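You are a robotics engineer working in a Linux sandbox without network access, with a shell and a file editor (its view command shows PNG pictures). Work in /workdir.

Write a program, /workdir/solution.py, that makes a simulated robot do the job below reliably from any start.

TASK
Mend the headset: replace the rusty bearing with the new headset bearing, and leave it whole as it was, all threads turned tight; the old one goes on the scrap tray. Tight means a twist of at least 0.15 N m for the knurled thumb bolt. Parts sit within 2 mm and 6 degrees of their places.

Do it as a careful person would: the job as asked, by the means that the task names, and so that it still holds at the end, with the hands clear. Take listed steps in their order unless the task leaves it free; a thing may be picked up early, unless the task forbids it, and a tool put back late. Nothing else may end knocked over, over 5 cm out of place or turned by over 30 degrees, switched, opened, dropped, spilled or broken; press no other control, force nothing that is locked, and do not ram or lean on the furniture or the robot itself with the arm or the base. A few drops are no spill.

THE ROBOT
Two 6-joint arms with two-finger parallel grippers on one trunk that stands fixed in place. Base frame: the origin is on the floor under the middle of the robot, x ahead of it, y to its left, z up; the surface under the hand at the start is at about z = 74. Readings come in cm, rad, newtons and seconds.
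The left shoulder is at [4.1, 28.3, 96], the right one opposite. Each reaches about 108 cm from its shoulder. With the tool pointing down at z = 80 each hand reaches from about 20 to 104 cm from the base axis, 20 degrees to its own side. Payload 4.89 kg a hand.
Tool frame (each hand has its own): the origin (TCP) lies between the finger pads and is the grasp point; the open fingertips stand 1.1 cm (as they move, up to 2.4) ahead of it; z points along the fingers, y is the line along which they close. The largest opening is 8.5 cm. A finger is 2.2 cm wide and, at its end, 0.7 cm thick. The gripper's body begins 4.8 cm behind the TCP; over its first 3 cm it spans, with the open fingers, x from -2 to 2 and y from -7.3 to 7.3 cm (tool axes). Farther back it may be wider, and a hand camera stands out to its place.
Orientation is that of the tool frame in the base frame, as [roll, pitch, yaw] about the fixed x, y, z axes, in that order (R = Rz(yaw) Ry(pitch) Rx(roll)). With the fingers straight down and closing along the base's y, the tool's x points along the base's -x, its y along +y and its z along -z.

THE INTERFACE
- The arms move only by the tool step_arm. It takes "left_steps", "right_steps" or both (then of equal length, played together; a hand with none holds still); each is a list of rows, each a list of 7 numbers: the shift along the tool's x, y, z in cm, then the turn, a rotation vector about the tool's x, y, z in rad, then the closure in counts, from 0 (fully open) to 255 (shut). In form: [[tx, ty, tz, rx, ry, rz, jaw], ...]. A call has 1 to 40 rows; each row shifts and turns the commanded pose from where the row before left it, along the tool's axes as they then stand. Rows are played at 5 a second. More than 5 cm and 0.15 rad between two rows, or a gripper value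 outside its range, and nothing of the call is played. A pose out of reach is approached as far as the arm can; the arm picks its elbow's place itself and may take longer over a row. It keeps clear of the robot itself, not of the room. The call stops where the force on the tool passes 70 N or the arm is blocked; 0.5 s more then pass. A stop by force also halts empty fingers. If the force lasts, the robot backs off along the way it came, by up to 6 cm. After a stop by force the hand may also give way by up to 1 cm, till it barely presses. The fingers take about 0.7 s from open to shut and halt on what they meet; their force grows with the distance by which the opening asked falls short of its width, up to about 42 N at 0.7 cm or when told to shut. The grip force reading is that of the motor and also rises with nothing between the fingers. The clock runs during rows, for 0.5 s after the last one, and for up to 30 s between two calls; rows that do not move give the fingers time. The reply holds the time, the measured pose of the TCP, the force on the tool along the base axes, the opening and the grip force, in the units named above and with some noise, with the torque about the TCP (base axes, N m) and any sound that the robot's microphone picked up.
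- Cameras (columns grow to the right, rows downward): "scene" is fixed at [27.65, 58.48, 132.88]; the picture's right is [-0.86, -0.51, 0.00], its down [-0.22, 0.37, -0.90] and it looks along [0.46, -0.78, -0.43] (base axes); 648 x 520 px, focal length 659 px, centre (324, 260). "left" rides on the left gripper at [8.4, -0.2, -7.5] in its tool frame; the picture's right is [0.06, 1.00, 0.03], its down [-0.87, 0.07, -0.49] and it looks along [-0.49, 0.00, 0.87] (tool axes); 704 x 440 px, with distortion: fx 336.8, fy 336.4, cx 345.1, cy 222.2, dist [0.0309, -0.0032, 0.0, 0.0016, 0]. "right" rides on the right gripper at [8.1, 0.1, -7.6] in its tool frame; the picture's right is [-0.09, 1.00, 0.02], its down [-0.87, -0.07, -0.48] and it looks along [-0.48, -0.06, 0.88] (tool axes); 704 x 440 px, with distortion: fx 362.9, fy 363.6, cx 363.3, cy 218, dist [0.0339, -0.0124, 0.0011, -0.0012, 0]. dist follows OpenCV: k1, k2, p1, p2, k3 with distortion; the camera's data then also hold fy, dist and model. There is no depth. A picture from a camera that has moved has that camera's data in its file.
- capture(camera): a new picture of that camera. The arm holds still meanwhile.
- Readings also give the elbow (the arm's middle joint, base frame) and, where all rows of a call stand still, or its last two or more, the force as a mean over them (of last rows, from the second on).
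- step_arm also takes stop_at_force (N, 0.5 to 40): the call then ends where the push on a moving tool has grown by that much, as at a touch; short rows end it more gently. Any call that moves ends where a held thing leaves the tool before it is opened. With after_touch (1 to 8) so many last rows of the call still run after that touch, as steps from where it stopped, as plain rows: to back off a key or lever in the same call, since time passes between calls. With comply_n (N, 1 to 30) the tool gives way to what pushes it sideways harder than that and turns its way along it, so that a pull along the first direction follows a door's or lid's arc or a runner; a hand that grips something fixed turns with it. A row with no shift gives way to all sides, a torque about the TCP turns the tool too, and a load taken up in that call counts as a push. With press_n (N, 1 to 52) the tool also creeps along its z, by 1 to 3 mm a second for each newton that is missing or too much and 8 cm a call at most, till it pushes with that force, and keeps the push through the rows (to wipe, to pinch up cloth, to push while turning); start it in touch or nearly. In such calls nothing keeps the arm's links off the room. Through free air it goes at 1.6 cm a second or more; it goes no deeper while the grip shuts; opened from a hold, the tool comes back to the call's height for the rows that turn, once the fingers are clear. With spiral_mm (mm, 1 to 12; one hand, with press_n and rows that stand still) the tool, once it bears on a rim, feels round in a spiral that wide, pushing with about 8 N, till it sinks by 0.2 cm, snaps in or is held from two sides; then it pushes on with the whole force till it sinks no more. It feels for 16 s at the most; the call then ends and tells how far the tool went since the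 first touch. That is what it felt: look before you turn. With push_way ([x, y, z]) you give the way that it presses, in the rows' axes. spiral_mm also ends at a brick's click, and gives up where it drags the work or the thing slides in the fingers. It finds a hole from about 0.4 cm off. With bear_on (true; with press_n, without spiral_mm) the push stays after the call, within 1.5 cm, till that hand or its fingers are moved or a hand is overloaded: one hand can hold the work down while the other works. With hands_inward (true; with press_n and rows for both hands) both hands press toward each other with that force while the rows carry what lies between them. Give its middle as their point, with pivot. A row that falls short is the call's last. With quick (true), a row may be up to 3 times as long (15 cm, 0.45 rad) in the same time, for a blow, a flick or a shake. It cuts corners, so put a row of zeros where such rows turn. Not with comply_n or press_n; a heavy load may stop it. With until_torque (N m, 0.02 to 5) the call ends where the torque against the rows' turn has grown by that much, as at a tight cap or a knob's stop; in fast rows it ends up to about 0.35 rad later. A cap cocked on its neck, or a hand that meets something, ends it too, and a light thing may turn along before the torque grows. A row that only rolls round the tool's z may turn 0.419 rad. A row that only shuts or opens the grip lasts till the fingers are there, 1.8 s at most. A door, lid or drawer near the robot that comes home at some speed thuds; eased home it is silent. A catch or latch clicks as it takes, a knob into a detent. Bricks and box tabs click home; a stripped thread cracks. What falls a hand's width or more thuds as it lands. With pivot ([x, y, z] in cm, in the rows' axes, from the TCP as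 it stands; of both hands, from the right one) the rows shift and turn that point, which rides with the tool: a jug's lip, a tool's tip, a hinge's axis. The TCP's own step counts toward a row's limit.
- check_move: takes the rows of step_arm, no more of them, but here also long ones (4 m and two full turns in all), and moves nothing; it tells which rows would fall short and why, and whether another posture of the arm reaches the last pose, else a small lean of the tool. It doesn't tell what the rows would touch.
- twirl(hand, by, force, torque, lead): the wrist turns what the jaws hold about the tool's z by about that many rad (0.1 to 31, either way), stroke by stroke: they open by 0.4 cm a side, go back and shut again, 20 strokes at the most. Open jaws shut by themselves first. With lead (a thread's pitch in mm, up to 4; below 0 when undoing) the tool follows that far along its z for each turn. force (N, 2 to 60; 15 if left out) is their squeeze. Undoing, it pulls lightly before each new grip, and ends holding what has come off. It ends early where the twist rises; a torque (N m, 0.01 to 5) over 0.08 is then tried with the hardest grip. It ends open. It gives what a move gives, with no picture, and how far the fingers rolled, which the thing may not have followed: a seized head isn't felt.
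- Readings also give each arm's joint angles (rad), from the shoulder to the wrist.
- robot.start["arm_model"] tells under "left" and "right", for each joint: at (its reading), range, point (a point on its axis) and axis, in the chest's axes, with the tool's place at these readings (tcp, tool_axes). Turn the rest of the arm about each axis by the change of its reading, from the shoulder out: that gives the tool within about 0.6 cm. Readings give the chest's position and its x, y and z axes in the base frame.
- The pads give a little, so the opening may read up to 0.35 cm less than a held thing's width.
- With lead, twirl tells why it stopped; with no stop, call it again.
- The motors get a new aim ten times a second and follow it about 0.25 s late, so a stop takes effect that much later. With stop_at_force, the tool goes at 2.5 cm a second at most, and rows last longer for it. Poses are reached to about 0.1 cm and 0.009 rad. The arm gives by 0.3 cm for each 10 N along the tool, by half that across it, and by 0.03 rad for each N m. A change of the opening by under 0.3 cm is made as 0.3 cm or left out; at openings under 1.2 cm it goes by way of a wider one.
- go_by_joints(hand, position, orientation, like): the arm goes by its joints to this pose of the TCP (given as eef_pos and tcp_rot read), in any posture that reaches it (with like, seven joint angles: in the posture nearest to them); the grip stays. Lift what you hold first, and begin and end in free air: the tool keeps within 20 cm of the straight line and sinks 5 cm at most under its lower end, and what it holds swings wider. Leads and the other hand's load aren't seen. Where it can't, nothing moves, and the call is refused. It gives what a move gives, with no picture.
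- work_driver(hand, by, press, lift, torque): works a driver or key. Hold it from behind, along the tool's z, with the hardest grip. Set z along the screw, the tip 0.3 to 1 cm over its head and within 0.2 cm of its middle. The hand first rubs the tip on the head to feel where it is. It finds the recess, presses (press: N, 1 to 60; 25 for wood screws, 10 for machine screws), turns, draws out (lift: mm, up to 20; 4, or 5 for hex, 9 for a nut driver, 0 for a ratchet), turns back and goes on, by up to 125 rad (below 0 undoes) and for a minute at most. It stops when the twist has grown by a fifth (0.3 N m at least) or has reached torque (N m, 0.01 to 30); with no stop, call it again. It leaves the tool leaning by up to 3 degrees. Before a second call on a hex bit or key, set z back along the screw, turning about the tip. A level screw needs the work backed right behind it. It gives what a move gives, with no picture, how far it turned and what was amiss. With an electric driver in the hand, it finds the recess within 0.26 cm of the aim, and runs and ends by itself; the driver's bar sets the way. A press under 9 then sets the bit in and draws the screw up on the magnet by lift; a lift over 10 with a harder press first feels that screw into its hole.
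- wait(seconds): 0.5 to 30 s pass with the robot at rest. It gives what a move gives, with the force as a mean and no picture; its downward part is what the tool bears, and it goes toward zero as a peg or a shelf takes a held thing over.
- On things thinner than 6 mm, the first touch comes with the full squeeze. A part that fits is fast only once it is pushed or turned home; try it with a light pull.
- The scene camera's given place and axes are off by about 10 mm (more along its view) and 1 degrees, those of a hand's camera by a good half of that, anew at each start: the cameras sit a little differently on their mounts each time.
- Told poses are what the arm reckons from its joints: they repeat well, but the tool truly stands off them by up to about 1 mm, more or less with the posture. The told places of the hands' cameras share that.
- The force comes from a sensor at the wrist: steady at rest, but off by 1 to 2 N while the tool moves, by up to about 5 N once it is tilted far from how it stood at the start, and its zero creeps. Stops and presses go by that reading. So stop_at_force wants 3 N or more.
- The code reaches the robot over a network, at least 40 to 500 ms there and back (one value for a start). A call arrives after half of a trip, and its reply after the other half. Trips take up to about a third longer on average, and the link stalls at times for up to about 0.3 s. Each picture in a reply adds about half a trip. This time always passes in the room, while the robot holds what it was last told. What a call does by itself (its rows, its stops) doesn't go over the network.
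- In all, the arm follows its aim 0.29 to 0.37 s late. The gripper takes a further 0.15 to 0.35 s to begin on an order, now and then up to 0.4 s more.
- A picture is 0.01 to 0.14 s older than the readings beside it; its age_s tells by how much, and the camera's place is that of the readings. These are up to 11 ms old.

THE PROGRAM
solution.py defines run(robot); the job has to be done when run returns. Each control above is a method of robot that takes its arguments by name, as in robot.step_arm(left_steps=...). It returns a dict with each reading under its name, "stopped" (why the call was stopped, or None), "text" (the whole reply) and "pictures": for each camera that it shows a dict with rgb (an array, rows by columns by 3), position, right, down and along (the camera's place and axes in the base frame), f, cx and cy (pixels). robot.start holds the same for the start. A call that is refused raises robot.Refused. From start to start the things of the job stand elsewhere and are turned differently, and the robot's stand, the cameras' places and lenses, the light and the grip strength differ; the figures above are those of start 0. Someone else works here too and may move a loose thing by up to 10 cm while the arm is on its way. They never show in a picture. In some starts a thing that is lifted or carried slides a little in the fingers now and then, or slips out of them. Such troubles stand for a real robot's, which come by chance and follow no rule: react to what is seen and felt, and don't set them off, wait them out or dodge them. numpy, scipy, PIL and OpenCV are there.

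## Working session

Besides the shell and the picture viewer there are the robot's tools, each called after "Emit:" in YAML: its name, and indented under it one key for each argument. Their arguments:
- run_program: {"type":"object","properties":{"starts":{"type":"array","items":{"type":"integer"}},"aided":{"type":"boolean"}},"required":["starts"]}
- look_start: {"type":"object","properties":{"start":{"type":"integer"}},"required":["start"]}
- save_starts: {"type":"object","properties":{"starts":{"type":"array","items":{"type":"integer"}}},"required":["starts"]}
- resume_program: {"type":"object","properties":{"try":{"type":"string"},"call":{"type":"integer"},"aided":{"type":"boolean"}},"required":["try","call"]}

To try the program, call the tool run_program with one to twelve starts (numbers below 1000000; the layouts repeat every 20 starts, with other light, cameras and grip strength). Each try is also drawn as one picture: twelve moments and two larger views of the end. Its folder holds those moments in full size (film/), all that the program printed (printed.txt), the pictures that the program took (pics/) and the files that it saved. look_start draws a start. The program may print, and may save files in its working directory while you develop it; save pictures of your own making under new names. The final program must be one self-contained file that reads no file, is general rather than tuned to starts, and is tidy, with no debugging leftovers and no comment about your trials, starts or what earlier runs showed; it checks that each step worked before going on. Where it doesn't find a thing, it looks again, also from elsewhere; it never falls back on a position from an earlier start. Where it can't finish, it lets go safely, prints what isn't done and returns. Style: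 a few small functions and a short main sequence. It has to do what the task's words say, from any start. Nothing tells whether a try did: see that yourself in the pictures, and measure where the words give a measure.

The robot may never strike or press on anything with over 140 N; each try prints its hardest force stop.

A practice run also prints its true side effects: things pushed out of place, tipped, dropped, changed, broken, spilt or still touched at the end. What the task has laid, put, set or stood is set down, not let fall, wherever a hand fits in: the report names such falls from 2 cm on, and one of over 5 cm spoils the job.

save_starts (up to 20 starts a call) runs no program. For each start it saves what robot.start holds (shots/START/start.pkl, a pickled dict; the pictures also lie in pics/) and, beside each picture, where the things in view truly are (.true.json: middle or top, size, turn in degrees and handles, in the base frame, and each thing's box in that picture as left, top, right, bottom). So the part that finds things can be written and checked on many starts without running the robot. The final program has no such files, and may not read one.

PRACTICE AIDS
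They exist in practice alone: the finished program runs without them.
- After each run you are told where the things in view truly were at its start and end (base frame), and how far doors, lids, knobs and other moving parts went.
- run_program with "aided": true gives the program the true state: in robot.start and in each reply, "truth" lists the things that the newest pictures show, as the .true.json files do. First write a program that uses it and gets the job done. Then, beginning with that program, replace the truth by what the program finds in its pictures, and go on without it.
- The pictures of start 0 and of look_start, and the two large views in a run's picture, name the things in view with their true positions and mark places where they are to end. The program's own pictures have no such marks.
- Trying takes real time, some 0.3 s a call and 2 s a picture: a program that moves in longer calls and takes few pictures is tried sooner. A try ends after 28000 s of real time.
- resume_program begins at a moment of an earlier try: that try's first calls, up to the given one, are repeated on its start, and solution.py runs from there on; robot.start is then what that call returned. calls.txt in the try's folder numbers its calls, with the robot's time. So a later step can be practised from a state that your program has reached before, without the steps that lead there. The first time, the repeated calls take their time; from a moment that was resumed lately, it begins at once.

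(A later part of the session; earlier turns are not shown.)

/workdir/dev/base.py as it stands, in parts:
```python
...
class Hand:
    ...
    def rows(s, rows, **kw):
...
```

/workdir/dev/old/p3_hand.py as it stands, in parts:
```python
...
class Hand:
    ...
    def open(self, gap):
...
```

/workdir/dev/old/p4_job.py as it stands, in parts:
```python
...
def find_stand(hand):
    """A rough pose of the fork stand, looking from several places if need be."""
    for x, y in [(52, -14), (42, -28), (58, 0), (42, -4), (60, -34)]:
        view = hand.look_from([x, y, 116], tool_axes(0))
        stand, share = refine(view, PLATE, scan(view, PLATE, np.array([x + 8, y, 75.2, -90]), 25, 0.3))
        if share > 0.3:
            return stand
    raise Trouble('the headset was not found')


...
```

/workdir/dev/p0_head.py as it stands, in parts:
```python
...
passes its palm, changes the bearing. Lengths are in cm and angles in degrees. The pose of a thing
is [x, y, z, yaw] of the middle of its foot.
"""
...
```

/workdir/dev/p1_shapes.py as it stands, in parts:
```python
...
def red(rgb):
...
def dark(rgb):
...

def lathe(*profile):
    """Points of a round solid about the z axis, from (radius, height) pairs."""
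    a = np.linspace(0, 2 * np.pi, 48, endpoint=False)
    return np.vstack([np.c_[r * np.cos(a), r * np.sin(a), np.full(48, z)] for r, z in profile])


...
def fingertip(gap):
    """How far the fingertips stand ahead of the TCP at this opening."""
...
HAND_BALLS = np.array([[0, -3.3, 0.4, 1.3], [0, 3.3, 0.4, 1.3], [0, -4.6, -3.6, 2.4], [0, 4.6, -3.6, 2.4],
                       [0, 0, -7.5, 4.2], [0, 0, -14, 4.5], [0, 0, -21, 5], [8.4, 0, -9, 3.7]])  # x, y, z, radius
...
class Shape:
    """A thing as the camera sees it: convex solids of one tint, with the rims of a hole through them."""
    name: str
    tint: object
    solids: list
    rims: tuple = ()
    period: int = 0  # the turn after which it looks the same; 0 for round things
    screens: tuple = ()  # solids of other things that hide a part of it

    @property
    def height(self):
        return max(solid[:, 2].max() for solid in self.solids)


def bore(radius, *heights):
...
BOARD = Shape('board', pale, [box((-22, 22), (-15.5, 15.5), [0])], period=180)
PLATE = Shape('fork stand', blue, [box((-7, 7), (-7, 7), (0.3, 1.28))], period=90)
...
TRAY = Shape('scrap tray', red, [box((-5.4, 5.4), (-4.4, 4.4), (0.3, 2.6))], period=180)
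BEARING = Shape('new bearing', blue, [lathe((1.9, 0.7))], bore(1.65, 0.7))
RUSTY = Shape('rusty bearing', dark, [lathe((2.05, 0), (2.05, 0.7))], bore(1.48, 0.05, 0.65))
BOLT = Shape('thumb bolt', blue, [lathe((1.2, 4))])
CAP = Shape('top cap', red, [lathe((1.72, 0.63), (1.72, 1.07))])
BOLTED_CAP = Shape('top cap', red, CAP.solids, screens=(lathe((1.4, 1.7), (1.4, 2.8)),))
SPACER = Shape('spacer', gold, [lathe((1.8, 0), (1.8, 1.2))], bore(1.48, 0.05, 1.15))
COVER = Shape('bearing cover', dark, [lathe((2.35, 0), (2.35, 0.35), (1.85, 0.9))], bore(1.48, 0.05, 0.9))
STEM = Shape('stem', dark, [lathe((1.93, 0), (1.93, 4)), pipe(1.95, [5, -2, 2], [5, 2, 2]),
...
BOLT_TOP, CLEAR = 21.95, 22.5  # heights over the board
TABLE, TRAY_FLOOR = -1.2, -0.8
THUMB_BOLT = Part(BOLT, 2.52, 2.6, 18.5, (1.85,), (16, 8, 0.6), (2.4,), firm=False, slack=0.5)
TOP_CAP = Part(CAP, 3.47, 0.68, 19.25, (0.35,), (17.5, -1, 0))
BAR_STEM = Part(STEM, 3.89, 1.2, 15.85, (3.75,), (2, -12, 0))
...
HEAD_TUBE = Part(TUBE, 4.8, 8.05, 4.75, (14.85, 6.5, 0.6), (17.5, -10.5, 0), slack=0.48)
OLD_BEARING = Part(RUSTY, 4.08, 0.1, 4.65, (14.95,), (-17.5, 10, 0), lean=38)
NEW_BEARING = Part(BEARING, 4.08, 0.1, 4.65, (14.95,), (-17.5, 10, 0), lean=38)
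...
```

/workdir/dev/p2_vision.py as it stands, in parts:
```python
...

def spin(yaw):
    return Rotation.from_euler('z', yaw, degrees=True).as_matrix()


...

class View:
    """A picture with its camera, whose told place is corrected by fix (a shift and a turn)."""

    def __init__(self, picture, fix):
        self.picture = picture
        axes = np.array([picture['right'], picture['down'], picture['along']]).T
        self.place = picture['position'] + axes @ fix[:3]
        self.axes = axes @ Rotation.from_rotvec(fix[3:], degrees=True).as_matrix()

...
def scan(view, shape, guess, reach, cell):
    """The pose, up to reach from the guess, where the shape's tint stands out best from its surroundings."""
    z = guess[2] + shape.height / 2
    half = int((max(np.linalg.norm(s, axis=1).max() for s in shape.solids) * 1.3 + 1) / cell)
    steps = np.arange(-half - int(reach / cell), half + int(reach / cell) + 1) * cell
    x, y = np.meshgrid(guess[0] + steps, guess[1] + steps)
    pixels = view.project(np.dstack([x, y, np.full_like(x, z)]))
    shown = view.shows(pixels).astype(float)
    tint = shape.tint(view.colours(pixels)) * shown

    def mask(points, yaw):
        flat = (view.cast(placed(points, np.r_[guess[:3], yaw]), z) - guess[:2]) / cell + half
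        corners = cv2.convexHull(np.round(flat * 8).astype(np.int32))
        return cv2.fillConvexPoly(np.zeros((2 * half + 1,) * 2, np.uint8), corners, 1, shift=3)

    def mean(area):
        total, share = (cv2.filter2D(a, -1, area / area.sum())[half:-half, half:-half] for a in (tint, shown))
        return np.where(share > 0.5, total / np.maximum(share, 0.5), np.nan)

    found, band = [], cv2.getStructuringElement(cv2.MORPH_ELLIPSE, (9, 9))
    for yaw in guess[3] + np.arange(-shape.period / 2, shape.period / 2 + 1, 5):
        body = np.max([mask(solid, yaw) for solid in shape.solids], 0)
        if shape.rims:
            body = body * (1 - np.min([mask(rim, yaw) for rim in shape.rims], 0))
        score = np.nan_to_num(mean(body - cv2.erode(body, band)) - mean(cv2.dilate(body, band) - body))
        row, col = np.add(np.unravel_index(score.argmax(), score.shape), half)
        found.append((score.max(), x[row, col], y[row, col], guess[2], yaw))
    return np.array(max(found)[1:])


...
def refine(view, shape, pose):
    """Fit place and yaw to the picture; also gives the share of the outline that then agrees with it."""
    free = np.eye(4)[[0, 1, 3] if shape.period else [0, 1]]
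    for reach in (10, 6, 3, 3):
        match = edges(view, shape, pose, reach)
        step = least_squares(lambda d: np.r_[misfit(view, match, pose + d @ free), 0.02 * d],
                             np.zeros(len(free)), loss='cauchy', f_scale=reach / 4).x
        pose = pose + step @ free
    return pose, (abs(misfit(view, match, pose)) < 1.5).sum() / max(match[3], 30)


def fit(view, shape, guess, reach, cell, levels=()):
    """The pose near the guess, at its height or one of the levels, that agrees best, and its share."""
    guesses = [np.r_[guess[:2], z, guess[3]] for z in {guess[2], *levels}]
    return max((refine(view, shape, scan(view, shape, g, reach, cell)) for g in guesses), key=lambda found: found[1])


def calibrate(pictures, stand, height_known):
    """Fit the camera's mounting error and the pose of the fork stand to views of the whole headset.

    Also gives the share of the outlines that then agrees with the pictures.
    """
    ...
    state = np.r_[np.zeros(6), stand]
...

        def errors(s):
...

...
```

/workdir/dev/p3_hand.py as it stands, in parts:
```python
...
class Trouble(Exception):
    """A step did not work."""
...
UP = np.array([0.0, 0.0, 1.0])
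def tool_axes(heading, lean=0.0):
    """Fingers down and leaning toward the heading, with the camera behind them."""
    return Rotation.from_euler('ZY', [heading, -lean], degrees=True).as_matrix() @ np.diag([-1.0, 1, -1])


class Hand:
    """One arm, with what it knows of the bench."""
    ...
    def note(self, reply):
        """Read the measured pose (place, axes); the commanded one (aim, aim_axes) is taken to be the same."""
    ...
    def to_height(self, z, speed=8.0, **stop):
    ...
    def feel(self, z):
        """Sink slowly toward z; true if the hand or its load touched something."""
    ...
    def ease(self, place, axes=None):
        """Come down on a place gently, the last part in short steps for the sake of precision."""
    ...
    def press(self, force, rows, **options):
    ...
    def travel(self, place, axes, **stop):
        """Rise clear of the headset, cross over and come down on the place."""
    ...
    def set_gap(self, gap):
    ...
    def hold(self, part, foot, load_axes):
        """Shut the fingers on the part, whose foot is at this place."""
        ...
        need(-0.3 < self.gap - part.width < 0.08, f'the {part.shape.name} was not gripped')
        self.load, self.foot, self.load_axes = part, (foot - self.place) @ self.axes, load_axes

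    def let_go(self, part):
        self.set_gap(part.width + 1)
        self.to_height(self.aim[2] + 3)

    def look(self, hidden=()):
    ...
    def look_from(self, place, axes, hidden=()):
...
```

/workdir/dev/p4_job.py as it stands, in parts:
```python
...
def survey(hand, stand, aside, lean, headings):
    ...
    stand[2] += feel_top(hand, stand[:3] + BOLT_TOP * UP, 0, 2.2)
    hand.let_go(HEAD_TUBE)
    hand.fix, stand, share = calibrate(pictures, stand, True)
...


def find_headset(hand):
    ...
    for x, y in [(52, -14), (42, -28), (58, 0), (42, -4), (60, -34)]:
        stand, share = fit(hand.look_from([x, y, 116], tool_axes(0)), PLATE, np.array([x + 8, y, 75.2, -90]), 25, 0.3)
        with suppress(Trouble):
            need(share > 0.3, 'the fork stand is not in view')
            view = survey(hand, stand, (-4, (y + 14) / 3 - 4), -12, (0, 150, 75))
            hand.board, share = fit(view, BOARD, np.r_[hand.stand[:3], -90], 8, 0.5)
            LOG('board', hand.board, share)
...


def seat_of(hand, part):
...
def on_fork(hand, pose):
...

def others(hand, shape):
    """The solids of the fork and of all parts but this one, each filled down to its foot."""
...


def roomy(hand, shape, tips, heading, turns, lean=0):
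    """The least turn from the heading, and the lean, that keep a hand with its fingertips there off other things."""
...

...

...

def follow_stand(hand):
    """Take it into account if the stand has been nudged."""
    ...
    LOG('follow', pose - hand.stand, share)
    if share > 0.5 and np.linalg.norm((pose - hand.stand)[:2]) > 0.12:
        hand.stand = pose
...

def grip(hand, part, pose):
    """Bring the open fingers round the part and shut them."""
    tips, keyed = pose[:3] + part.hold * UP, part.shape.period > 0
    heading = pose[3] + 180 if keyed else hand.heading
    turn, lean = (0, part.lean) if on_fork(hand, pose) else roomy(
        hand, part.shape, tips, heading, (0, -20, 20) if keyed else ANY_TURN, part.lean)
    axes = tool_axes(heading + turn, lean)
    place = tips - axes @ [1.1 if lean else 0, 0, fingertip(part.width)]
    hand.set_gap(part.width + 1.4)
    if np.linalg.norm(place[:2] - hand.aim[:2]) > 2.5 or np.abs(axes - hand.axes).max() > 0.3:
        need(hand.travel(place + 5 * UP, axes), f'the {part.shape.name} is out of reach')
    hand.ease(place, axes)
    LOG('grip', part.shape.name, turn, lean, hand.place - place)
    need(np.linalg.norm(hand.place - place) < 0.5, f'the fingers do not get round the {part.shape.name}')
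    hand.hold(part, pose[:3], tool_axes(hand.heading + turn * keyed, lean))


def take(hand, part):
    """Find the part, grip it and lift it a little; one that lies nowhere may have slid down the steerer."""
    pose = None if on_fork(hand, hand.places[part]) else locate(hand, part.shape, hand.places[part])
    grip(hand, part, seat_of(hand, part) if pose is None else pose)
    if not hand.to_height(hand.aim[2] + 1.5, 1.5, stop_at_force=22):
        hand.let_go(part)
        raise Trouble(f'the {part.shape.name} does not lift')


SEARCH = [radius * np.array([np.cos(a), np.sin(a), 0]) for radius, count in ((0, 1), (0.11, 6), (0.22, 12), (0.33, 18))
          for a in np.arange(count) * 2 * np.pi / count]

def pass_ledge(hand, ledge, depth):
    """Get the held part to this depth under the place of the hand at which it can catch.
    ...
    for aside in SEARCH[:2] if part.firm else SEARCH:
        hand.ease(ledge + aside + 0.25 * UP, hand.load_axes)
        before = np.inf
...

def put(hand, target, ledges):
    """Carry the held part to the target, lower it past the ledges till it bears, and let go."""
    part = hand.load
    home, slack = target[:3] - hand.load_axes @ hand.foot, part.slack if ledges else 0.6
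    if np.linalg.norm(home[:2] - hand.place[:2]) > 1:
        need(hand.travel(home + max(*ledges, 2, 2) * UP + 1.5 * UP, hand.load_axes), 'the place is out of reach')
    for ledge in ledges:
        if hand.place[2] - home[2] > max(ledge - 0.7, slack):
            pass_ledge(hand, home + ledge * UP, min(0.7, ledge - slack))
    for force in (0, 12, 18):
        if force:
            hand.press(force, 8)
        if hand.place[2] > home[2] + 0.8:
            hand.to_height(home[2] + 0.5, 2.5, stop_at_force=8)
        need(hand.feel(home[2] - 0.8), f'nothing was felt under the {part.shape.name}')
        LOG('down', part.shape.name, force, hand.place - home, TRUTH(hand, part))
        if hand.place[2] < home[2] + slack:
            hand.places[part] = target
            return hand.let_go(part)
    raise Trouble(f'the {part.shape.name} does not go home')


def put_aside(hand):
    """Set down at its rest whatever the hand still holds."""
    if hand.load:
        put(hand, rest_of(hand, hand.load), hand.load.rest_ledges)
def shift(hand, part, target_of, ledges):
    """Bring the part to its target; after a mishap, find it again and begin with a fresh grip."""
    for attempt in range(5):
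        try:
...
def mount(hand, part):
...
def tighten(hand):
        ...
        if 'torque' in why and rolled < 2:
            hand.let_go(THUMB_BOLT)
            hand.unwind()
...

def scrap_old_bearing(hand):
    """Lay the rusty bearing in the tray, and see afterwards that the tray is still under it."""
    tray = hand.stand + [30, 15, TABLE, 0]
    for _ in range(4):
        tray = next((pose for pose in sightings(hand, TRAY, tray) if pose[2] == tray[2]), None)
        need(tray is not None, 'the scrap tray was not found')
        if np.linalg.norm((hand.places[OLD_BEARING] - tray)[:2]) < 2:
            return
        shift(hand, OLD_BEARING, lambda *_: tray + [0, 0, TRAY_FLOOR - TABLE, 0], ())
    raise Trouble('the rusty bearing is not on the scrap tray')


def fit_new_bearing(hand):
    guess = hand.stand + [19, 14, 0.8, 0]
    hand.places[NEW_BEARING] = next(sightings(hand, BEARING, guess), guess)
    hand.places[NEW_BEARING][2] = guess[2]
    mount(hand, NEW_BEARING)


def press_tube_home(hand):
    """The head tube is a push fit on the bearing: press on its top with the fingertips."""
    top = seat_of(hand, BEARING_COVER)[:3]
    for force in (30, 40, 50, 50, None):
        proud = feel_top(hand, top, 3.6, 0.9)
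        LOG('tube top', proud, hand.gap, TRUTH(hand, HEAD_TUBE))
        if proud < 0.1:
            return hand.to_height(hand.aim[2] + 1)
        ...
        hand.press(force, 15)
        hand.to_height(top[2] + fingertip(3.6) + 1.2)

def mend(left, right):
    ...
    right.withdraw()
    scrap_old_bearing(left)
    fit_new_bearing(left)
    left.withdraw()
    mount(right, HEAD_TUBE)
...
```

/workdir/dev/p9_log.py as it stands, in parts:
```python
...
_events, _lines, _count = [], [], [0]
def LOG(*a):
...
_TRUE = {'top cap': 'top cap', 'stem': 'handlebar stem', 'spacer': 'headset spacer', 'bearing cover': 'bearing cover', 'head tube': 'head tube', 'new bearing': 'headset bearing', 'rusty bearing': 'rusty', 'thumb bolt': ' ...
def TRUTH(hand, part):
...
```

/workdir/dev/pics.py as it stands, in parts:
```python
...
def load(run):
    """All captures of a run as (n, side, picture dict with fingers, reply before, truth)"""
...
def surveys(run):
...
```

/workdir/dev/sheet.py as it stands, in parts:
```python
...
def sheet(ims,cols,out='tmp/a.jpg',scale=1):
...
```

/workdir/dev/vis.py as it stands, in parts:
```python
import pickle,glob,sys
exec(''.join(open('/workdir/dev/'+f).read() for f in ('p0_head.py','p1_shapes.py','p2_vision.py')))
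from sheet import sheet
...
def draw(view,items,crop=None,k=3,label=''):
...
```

View /workdir/tmp/a.jpg

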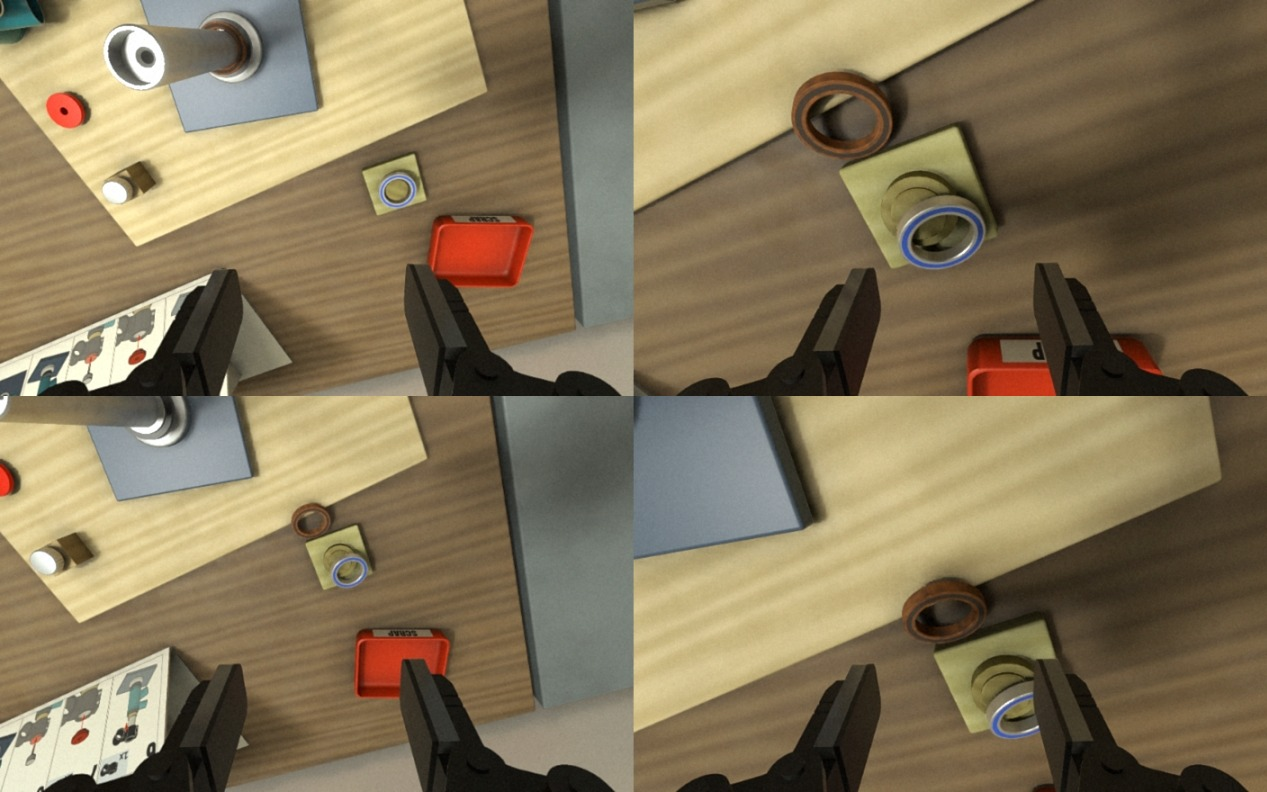

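```bash
cd /workdir && mkdir -p dev/old2 && cp dev/p?_*.py dev/old2/ && python3 - <<'E'
import pickle
s=pickle.load(open('shots/0/start.pkl','rb'))
m=s['arm_model']['right']
print([j['range'] for j in (m['joints'] if 'joints' in m else [])] or m.keys())
E
python3 - <<'E'
import re
def sub(f,a,b):
    s=open(f).read(); assert s.count(a)==1,(f,a,s.count(a)); open(f,'w').write(s.replace(a,b))
def between(f,a,b,new):
    s=open(f).read(); i=s.index(a); j=s.index(b,i); open(f,'w').write(s[:i]+new+s[j:])
H,S,V,M,J=['/workdir/dev/'+f for f in('p0_head.py','p1_shapes.py','p2_vision.py','p3_hand.py','p4_job.py')]
sub(H,"is [x, y, z, yaw] of the middle of its foot.","is [x, y, z, yaw] of the middle of its foot; one that has tipped over has its tilt as a fifth number.")
sub(S,'''def lathe(''','''def rust(rgb):
    return dark(rgb) / 2 - abs(red(rgb) - 0.2)


def lathe(''')
sub(S,"    screens: tuple = ()  # solids of other things that hide a part of it\n","    screens: tuple = ()  # solids of other things that hide a part of it\n    tilt: float = 0  # at about which it may come to lie after a fall\n")
sub(S,"bore(1.65, 0.7))","bore(1.65, 0.7), tilt=22)")
sub(S,"dark, [lathe((2.05, 0), (2.05, 0.7))], bore(1.48, 0.05, 0.65))","rust, [lathe((2.05, 0), (2.05, 0.7))], bore(1.48, 0.05, 0.65), tilt=22)")
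sub(S,"[lathe((1.2, 4))])","[lathe((1.2, 4))], tilt=72)")
sub(S,"(1.72, 1.07))])","(1.72, 1.07))], tilt=22)")
sub(S,"bore(1.48, 0.05, 1.15))","bore(1.48, 0.05, 1.15), tilt=25)")
sub(S,"bore(1.48, 0.05, 0.9))","bore(1.48, 0.05, 0.9), tilt=20)")
sub(S,"TABLE, TRAY_FLOOR = -1.2, -0.8\n","TABLE, TRAY_FLOOR = -1.2, -0.8\nLEAN = 39\n")
s=open(S).read().replace('lean=38','lean=LEAN'); open(S,'w').write(s)
between(V,"def spin(","class View",'''def spin(yaw, tilt=0):
    return Rotation.from_euler('ZY', [yaw, tilt], degrees=True).as_matrix()


def placed(points, pose):
    return np.asarray(points) @ spin(*pose[3:]).T + pose[:3]


''')
sub(V,"    z = guess[2] + shape.height / 2\n","    z, period = placed([0, 0, shape.height / 2], guess)[2], 360 if len(guess) > 4 else shape.period\n")
sub(V,"np.r_[guess[:3], yaw])","np.r_[guess[:3], yaw, guess[4:]])")
sub(V,"np.arange(-shape.period / 2, shape.period / 2 + 1, 5)","np.arange(-period / 2, period / 2 + 1, 5)")
sub(V,"guess[2], yaw))","guess[2], yaw, *guess[4:]))")
sub(V,'''    """Fit place and yaw to the picture; also gives the share of the outline that then agrees with it."""
    free = np.eye(4)[[0, 1, 3] if shape.period else [0, 1]]''','''    """Fit the pose to the picture; also gives the share of the outline that then agrees with it."""
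    free = np.eye(5) if len(pose) > 4 else np.eye(4)[[0, 1, 3] if shape.period else [0, 1]]''')
between(V,"def fit(","def calibrate",'''def fit(view, shape, guesses, reach, cell):
    """The pose near one of the guesses that agrees best with the picture, and its share."""
    return max((refine(view, shape, scan(view, shape, g, reach, cell)) for g in guesses), key=lambda found: found[1])


''')
sub(M,"Rotation.from_euler('ZY', [heading, -lean], degrees=True).as_matrix() @","spin(heading, -lean) @")
sub(M,"self.load, self.foot, self.load_axes = part, (foot - self.place) @ self.axes, load_axes","self.load, self.foot, self.load_axes = part, (foot - self.place) @ self.axes * [1, 0, 1], load_axes")
sub(M,'''    def let_go(self, part):
        self.set_gap(part.width + 1)
''','''    def let_go(self, width):
        self.set_gap(width + 1)
''')
s=open(J).read()
s=s.replace("hand.let_go(HEAD_TUBE)","hand.let_go(4.8)").replace("let_go(part)","let_go(part.width)").replace("let_go(THUMB_BOLT)","let_go(THUMB_BOLT.width)")
open(J,'w').write(s)
sub(J,'''        stand, share = fit(hand.look_from([x, y, 116], tool_axes(0)), PLATE, np.array([x + 8, y, 75.2, -90]), 25, 0.3)
''','''        view = hand.look_from([x, y, 116], tool_axes(0))
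        stand, share = fit(view, PLATE, [np.array([x + 8, y, 75.2, -90])], 25, 0.3)
''')
sub(J,"fit(view, BOARD, np.r_[hand.stand[:3], -90], 8, 0.5)","fit(view, BOARD, [np.r_[hand.stand[:3], -90]], 8, 0.5)")
between(J,"def roomy(","def follow_stand",'''def roomy(hand, shape, tips, stances):
    """The first stance, led by the tool's axes, that keeps a hand with its fingertips there off other things."""
    hulls = [ConvexHull(solid).equations for solid in (*others(hand, shape), placed(PLATE.solids[0], hand.stand))]
    for axes, *more in stances:
        balls = (HAND_BALLS[:, :3] - [0, 0, 2.1]) @ axes.T + tips
        room = min(((balls @ faces[:, :3].T + faces[:, 3]).max(1) - HAND_BALLS[:, 3]).min() for faces in hulls)
        if room > 0 and axes[2, 2] < -0.74 and axes[1, 1] > -0.94:  # not too flat, and within the wrist's range
            return axes, *more
    raise Trouble(f'there is no room for the hand at the {shape.name}')


TURNS = sorted(range(-165, 166, 15), key=abs)


def recognise(hand, shape, guess, reach, cell, enough):
    """Poses that fit a new picture: as guessed, upright on the table, board or plate, or tipped over there."""
    view = hand.look(others(hand, shape))
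    upright = [np.r_[guess[:2], hand.stand[2] + floor, guess[3]] for floor in (TABLE, 0, PLATE.height)]
    tipped = [np.r_[pose + [0, 0, 0.6, 0], shape.tilt] for pose in upright]
    for guesses in ([guess], upright, tipped)[:3 if shape.tilt else 2]:
        pose, share = fit(view, shape, guesses, reach, cell)
        LOG('see', reach, shape.name, pose, share, TRUE(hand, shape))
        if share > enough:
            yield pose


def sightings(hand, shape, guess):
    """Poses at which the thing seems to be, as seen from one high place after another."""
    for aside in ([0, 0], [8, 6], [-9, 0], [0, -14], [0, 12]):
        hand.travel(np.r_[(guess[:2] + 2 * hand.stand[:2]) / 3 + aside, hand.stand[2] + 29], tool_axes(hand.heading))
        yield from recognise(hand, shape, guess, 24, 0.15, 0.45)


def locate(hand, shape, guess):
    """The pose of a thing as seen from close by, or None; if it is not at the guess, it is sought all around."""
    stances = [(tool_axes(hand.heading + turn, lean),) for lean, turn in product((0, LEAN), TURNS)]
    for near in chain([guess], sightings(hand, shape, guess)):
        with suppress(Trouble):
            tips = placed([0, 0, shape.height], near) + 4.5 * UP
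            axes, = roomy(hand, shape, tips, stances)
            need(hand.travel(tips - 2.1 * axes[:, 2], axes, stop_at_force=8), 'the way down is not free')
            for pose in recognise(hand, shape, near, 2.5, 0.1, 0.62):
                return pose
    return None


def find(hand, part):
    """Note where a part is that has left the fork; one that was lost over the steerer may have slid down it."""
    last = hand.places[part]
    if not on_fork(hand, last):
        pose = locate(hand, part.shape, last)
        need(pose is not None or apart(last, hand.stand) < 3, f'the {part.shape.name} was not found')
        hand.places[part] = seat_of(hand, part) if pose is None else pose
    return hand.places[part]


''')
sub(J,'''def others(''','''def apart(one, other):
    return np.linalg.norm(one[:2] - other[:2])


def others(''')
sub(J,"np.linalg.norm((pose - hand.stand)[:2]) > 0.12","apart(pose, hand.stand) > 0.12")
between(J,"def grip(","SEARCH =",'''def grip(hand, part, pose):
    """Bring the open fingers round the part and shut them."""
    tips, keyed, tipped = placed([0, 0, part.hold], pose), part.shape.period > 0, len(pose) > 4
    frame = spin(*pose[3:]) @ spin(180) if keyed or tipped else spin(hand.heading)
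    turns = (0, 180, -20, 20) if keyed or tipped else TURNS
    stances = [(frame @ tool_axes(turn, lean), turn, lean) for lean, turn in product((part.lean, 0, LEAN, -LEAN), turns)]
    axes, turn, lean = stances[0] if on_fork(hand, pose) else roomy(hand, part.shape, tips, stances)
    place = tips - axes @ [0.95 * np.sign(lean), 0, fingertip(part.width) + 0.12 * bool(lean)]  # at the pads' corner
    hand.set_gap(part.width + 1.4)
    if apart(place, hand.aim) > 2.5 or np.abs(axes - hand.axes).max() > 0.3:
        need(hand.travel(place + 5 * UP, axes), f'the {part.shape.name} is out of reach')
    hand.ease(place, axes)
    LOG('grip', part.shape.name, turn, lean, hand.place - place)
    need(np.linalg.norm(hand.place - place) < 0.5, f'the fingers do not get round the {part.shape.name}')
    hand.hold(part, pose[:3], tool_axes(hand.heading + turn * keyed, lean))


def take(hand, part, pose):
    """Grip the part and lift it a little."""
    grip(hand, part, pose)
    if not hand.to_height(hand.aim[2] + 1.5, 1.5, stop_at_force=22):
        hand.let_go(part.width)
        raise Trouble(f'the {part.shape.name} does not lift')


''')
between(J,"def put(","def put_aside",'''def put(hand, target, ledges):
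    """Carry the held part to the target, lower it past the ledges till it bears, and let go."""
    part, axes = hand.load, hand.load_axes
    if not (on_fork(hand, target) or part.shape.period):
        axes, = roomy(hand, part.shape, target[:3] + part.hold * UP, [(spin(turn) @ axes,) for turn in TURNS])
    home, slack = target[:3] - axes @ hand.foot, part.slack if ledges else 0.6
    if apart(home, hand.place) > 1 or np.abs(axes - hand.axes).max() > 0.1:
        need(hand.travel(home + (max(ledges, default=2) + 1.5) * UP, axes), 'the place is out of reach')
    for ledge in ledges:
        if hand.place[2] - home[2] > max(ledge - 0.7, slack):
            pass_ledge(hand, home + ledge * UP, axes, min(0.7, ledge - slack))
    for force in (0, 12, 18) if ledges else (0,):
        if force:
            hand.press(force, 8)
        if hand.place[2] > home[2] + 0.8:
            hand.to_height(home[2] + 0.5, 2.5, stop_at_force=8)
        need(hand.feel(home[2] - 1), f'nothing was felt under the {part.shape.name}')
        LOG('down', part.shape.name, force, hand.place - home, TRUTH(hand, part))
        if hand.place[2] < home[2] + slack:
            hand.places[part] = target
            return hand.let_go(part.width)
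    raise Trouble(f'the {part.shape.name} does not go home')


''')
sub(J,"def pass_ledge(hand, ledge, depth):","def pass_ledge(hand, ledge, axes, depth):")
sub(J,"hand.ease(ledge + aside + 0.25 * UP, hand.load_axes)","hand.ease(ledge + aside + 0.25 * UP, axes)")
sub(J,'''                take(hand, part)
''','''                take(hand, part, find(hand, part))
                need(len(hand.places[part]) == 4, f'the {part.shape.name} has to be stood upright first')
''')
sub(J,"    for attempt in range(5):","    for attempt in range(7):")
between(J,"def scrap_old_bearing(","def press_tube_home",'''def scrap_old_bearing(hand):
    """Carry the rusty bearing to the tray, till it is seen to lie there."""
    tray = hand.stand + [30, 15, TABLE, 0]
    for _ in range(8):
        with suppress(Trouble):
            if not hand.load:
                hand.set_gap(5.8)
            tray = next(sightings(hand, TRAY, tray), tray)
            if not hand.load:
                pose = find(hand, OLD_BEARING)
                if apart(pose, tray) < 3.5:
                    return
                take(hand, OLD_BEARING, pose)
            put(hand, np.r_[tray[:2], hand.stand[2] + TRAY_FLOOR, 0], ())
    raise Trouble('the rusty bearing is not on the scrap tray')


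def change_bearing(hand):
    new = next(sightings(hand, BEARING, hand.stand + [19, 14, 0.8, 0]), None)
    need(new is not None, 'the new bearing was not found')
    hand.places[NEW_BEARING] = new
    scrap_old_bearing(hand)
    mount(hand, NEW_BEARING)


''')
sub(J,'''            tray = next(sightings(hand, TRAY, tray), tray)
''','''            tray = next(sightings(hand, TRAY, hand.stand + [30, 15, TABLE, 0]), None)
            need(tray is not None, 'the scrap tray was not found')
''')
sub(J,'''    tray = hand.stand + [30, 15, TABLE, 0]
''','')
sub(J,'''    scrap_old_bearing(left)
    fit_new_bearing(left)
''','''    change_bearing(left)
''')
sub(J,"        if proud < 0.1:","        if proud < 0.14:")
sub(J,"        hand.to_height(top[2] + fingertip(3.6) + 1.2)","        hand.to_height(hand.aim[2] + 1.2 + 0.06 * force, rest=2)  # the arm first springs back")
E
cat >> dev/p9_log.py <<'E'
def TRUE(hand, shape):
    ts = _events[-1][3].get('truth', [])
    return ' '.join(f"T{t.get('centre')} y{t.get('yaw'):.0f} t{t.get('tilt')}".replace(', ', ',') for t in ts if t['name'].startswith(_TRUE.get(shape.name, shape.name)))
_need = need
def need(condition, complaint):
    if not condition: LOG('NEED', complaint)
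    _need(condition, complaint)
E
cat > dev/p8_drop.py <<'E'

# practice harness: lets parts go in mid-carry, to rehearse the recovery
_rng = [None]; _plan = {}; _odds = {}
_step, _hold = Hand.step, Hand.hold
def _holding(self, part, foot, load_axes):
    _hold(self, part, foot, load_axes)
    if _rng[0] is None:
        _rng[0] = np.random.default_rng(int(abs(self.stand[:3]).sum() * 1e4))
        _odds.update(ODDS(_rng[0]))
    fresh = _plan.get('last') is not part
    _plan['left'] = _rng[0].uniform(3, 70 if part.lean else 48) if fresh and _rng[0].random() < _odds.get(part.shape.name, 0) else None
    if fresh: _plan['last'] = None
def _stepping(self, rows, **options):
    if self.load and _plan.get('left') is not None and not options:
        way = np.cumsum(np.linalg.norm(np.array(rows, float)[:, :3], axis=1))
        if way[-1] > _plan['left']:
            k = int(np.searchsorted(way, _plan['left'])); _plan['left'] = None; _plan['last'] = part = self.load
            wide = float(np.interp(part.width + 1.5, [0, 2.52, 3.53, 4.73, 5.85, 8.5], [255, 180, 150, 115, 80, 0]))
            full = [[*map(float, r), 255.0 if i < k - 2 else wide] for i, r in enumerate(rows[:k + 2])] + [[0] * 6 + [wide]] * 4
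            self.robot.step_arm(**{self.side + '_steps': full})
            up = (3 * UP @ self.axes).tolist()
            self.note(self.robot.step_arm(**{self.side + '_steps': [[*up, 0, 0, 0, wide]] * 2}))
            LOG('DROP', part.shape.name, self.place - self.stand[:3] - 6 * UP, TRUTH(self, part))
            return _step(self, [[0] * 6] * 3)
        _plan['left'] -= way[-1]
    _step(self, rows, **options)
Hand.step, Hand.hold = _stepping, _holding
def ODDS(rng):
    kind = rng.integers(3)
    return [{'thumb bolt': 1.0, 'top cap': 0.5, 'spacer': 0.5}, {'top cap': 0.7, 'spacer': 0.7, 'bearing cover': 0.7, 'stem': 0.4, 'rusty bearing': 1, 'new bearing': 1, 'head tube': 0.3}, {'rusty bearing': 1, 'new bearing': 1, 'head tube': 0.3, 'bearing cover': 0.5}][kind]
E
cat > dev/build.sh <<'E'
cd /workdir; cat dev/p0_head.py dev/p1_shapes.py dev/p2_vision.py dev/p3_hand.py dev/p4_job.py > solution.py
if [ "$1" = final ]; then sed -i '/^ *LOG(/d' solution.py; else cat dev/p9_log.py >> solution.py; fi
if [ "$1" = drop ]; then cat dev/p8_drop.py >> solution.py; fi
python3 -c "import solution"; rm -rf __pycache__; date
E
bash dev/build.sh drop
cat > dev/t1.py <<'E'
from pics import *
import time
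caps=load('010_start80'); fix,stand=surveys('010_start80')[1]
ims=[]
for n,s,p,last,T in caps:
    if n in (173,182,185,197):
        v=View(p,fix)
        for shape,name in ((RUSTY,'rusty bearing'),(BEARING,'headset bearing')):
            c=np.array(T[name]['centre']); t=time.time()
            gs=[np.r_[c[0]+1,c[1]-1,stand[2]+f+.6,0,shape.tilt] for f in(-1.2,0,1.28)]
            pose,share=fit(v,shape,gs,2.5,0.1)
            print(n,name,pose,round(share,2),placed([0,0,.35],pose)-c,T[name]['tilt'],round(time.time()-t,1))
            ims.append(draw(v,[(shape,pose)],150,2))
sheet(ims,4)
E
python3 dev/t1.py
```

```text
dict_keys(['at', 'range', 'point', 'axis', 'slides', 'tcp', 'tool_axes'])
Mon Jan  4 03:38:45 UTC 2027
173 rusty bearing [ 77.69   1.78  75.94 -10.16  35.57] 0.6 [0.09 0.64 1.22] 152 1.3
173 headset bearing [84.13  2.66 75.54 21.16 19.34] 0.98 [-0.07 -0.   -0.03] 20 1.2
182 rusty bearing [76.96  1.78 78.18 15.24 33.68] 0.7 [-0.65  0.73  3.47] 152 1.3
182 headset bearing [83.9   2.72 76.36 27.85 19.48] 0.75 [-0.3   0.08  0.79] 20 1.2
185 rusty bearing [ 77.34   1.9   75.54 -32.02  28.35] 0.48 [-0.31  0.71  0.85] 152 1.4
185 headset bearing [83.52  2.85 76.15 18.95 20.02] 0.96 [-0.67  0.19  0.58] 20 1.1
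197 rusty bearing [ 77.33   2.03  75.64 -28.96  27.38] 0.45 [-0.33  0.85  0.95] 152 1.3
197 headset bearing [84.05  2.69 75.63 20.41 19.2 ] 1.0 [-0.14  0.03  0.06] 20 1.1
```

View /workdir/tmp/a.jpg

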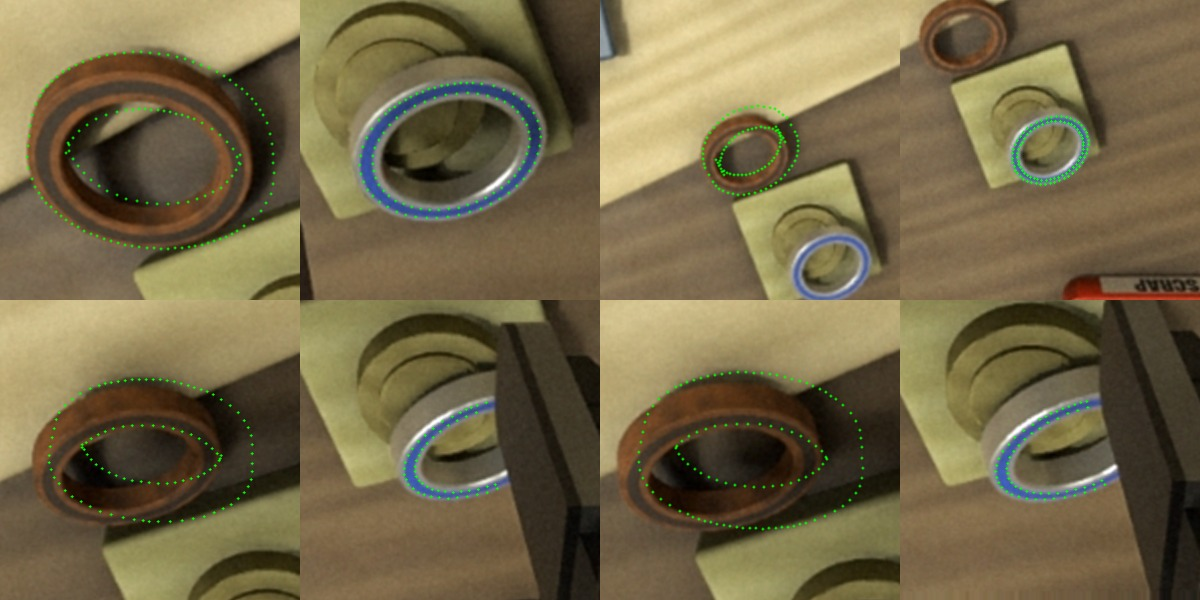

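```bash
cd /workdir && cat > dev/t1.py <<'E'
from pics import *
import dataclasses
T_={'a':lambda c:-abs(red(c)-0.25),'b':lambda c:-2*abs((c[...,0]-c[...,1])/(c.sum(-1)+5)-0.27),'c':lambda c:np.minimum(red(c),0.55-red(c))}
ims=[]
for run,ns in (('010_start80',(173,182,185,197)),('010_start81',(168,170)),('010_start85',None),('010_start99',None),('010_start91',None)):
    caps=load(run); fix,stand=surveys(run)[1]
    if ns is None: ns=[[n for n,s,p,l,T in caps if s=='left'][-2]]
    for n,s,p,last,T in caps:
        if n in ns and 'rusty bearing' in T:
            v=View(p,fix); c=np.array(T['rusty bearing']['centre']); o=''
            for k,t in T_.items():
                shape=dataclasses.replace(RUSTY,tint=t)
                gs=[np.r_[c[0]+1,c[1]-1,stand[2]+f+.6,0,shape.tilt] for f in(-1.2,0,1.28)] if T['rusty bearing']['tilt'] else [np.r_[c[0]+1,c[1]-1,stand[2]-.8,0]]
                pose,share=fit(v,shape,gs,2.5,0.1)
                o+=f" | {k} {pose[3:].round()} {share:.2f} {placed([0,0,.35],pose)-c}"
                if k=='b': ims.append(draw(v,[(shape,pose)],130,2))
            print(n,o)
sheet(ims,5)
E
python3 dev/t1.py
```

```text
173  | a [-0. 28.] 0.94 [ 0.03 -0.1  -0.24] | b [-0. 28.] 0.92 [ 0.03 -0.09 -0.23] | c [-0. 28.] 0.94 [ 0.03 -0.1  -0.24]
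182  | a [ 3. 26.] 0.81 [ 0.22 -0.15 -1.14] | b [ 4. 25.] 0.82 [ 0.25 -0.16 -1.27] | c [ 3. 26.] 0.81 [ 0.22 -0.15 -1.14]
185  | a [-0. 29.] 0.88 [ 0.03 -0.04 -0.15] | b [-0. 28.] 0.94 [ 0.03 -0.04 -0.15] | c [-0. 29.] 0.88 [ 0.03 -0.04 -0.15]
197  | a [ 0. 28.] 0.91 [ 0.06 -0.07 -0.19] | b [-1. 28.] 0.94 [ 0.05 -0.06 -0.16] | c [ 0. 28.] 0.91 [ 0.06 -0.07 -0.19]
168  | a [0.] 0.88 [-0.09  0.   -0.05] | b [0.] 0.91 [-0.1   0.01 -0.05] | c [0.] 0.84 [-0.07 -0.02 -0.05]
170  | a [0.] 0.88 [-0.07 -0.02 -0.05] | b [0.] 0.86 [-0.05 -0.04 -0.05] | c [0.] 0.83 [-0.06 -0.02 -0.05]
169  | a [0.] 0.82 [-0.11 -0.09 -0.08] | b [0.] 0.81 [-0.11 -0.09 -0.08] | c [0.] 0.81 [-0.09 -0.11 -0.08]
168  | a [0.] 0.91 [-0.15  0.06 -0.12] | b [0.] 0.85 [-0.15  0.06 -0.12] | c [0.] 0.85 [-0.15  0.04 -0.12]
180  | a [0.] 0.80 [-0.    0.06 -0.13] | b [0.] 0.79 [ 0.01  0.03 -0.13] | c [0.] 0.26 [ 3.69 -2.81 -0.13]
```

View /workdir/tmp/a.jpg

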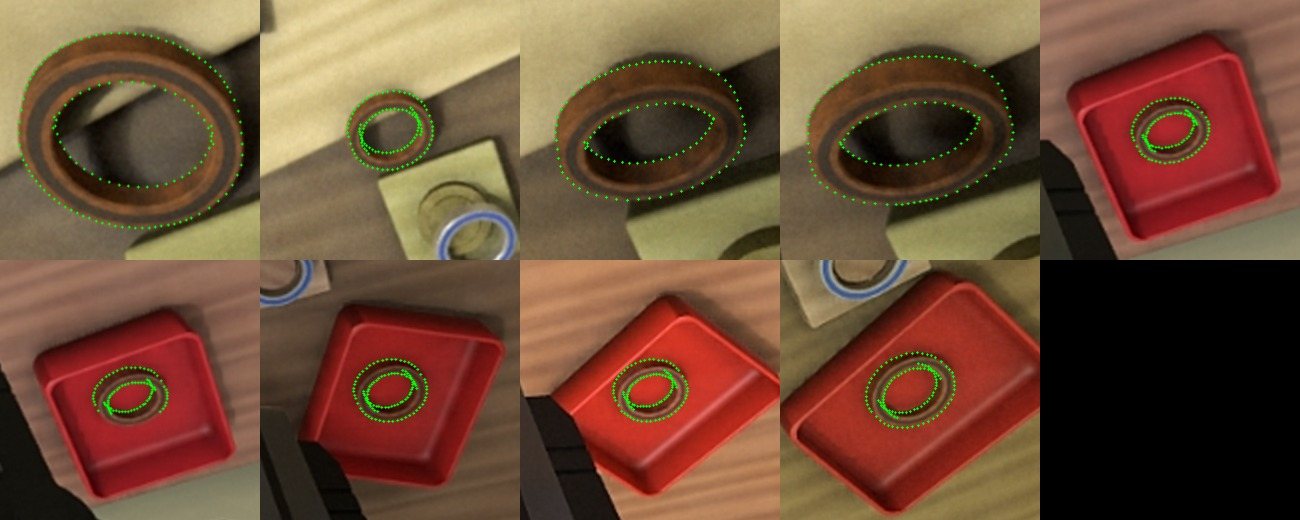

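```bash
cd /workdir && sed -i 's|    return dark(rgb) / 2 - abs(red(rgb) - 0.2)|    return -abs(red(rgb) - 0.24)|' dev/p1_shapes.py && bash dev/build.sh drop && python3 -c "
import pickle;print(pickle.load(open('shots/0/start.pkl','rb'))['arm_model']['right']['range'])"
```

```text
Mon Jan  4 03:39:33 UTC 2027
[[-2.96706, 2.96706], [-1.65806, 1.95477], [0.0, 0.0], [0.03491, 2.86234], [-1.15192, 4.76475], [-2.96706, 2.96706], [-3.05433, 3.05433]]
```

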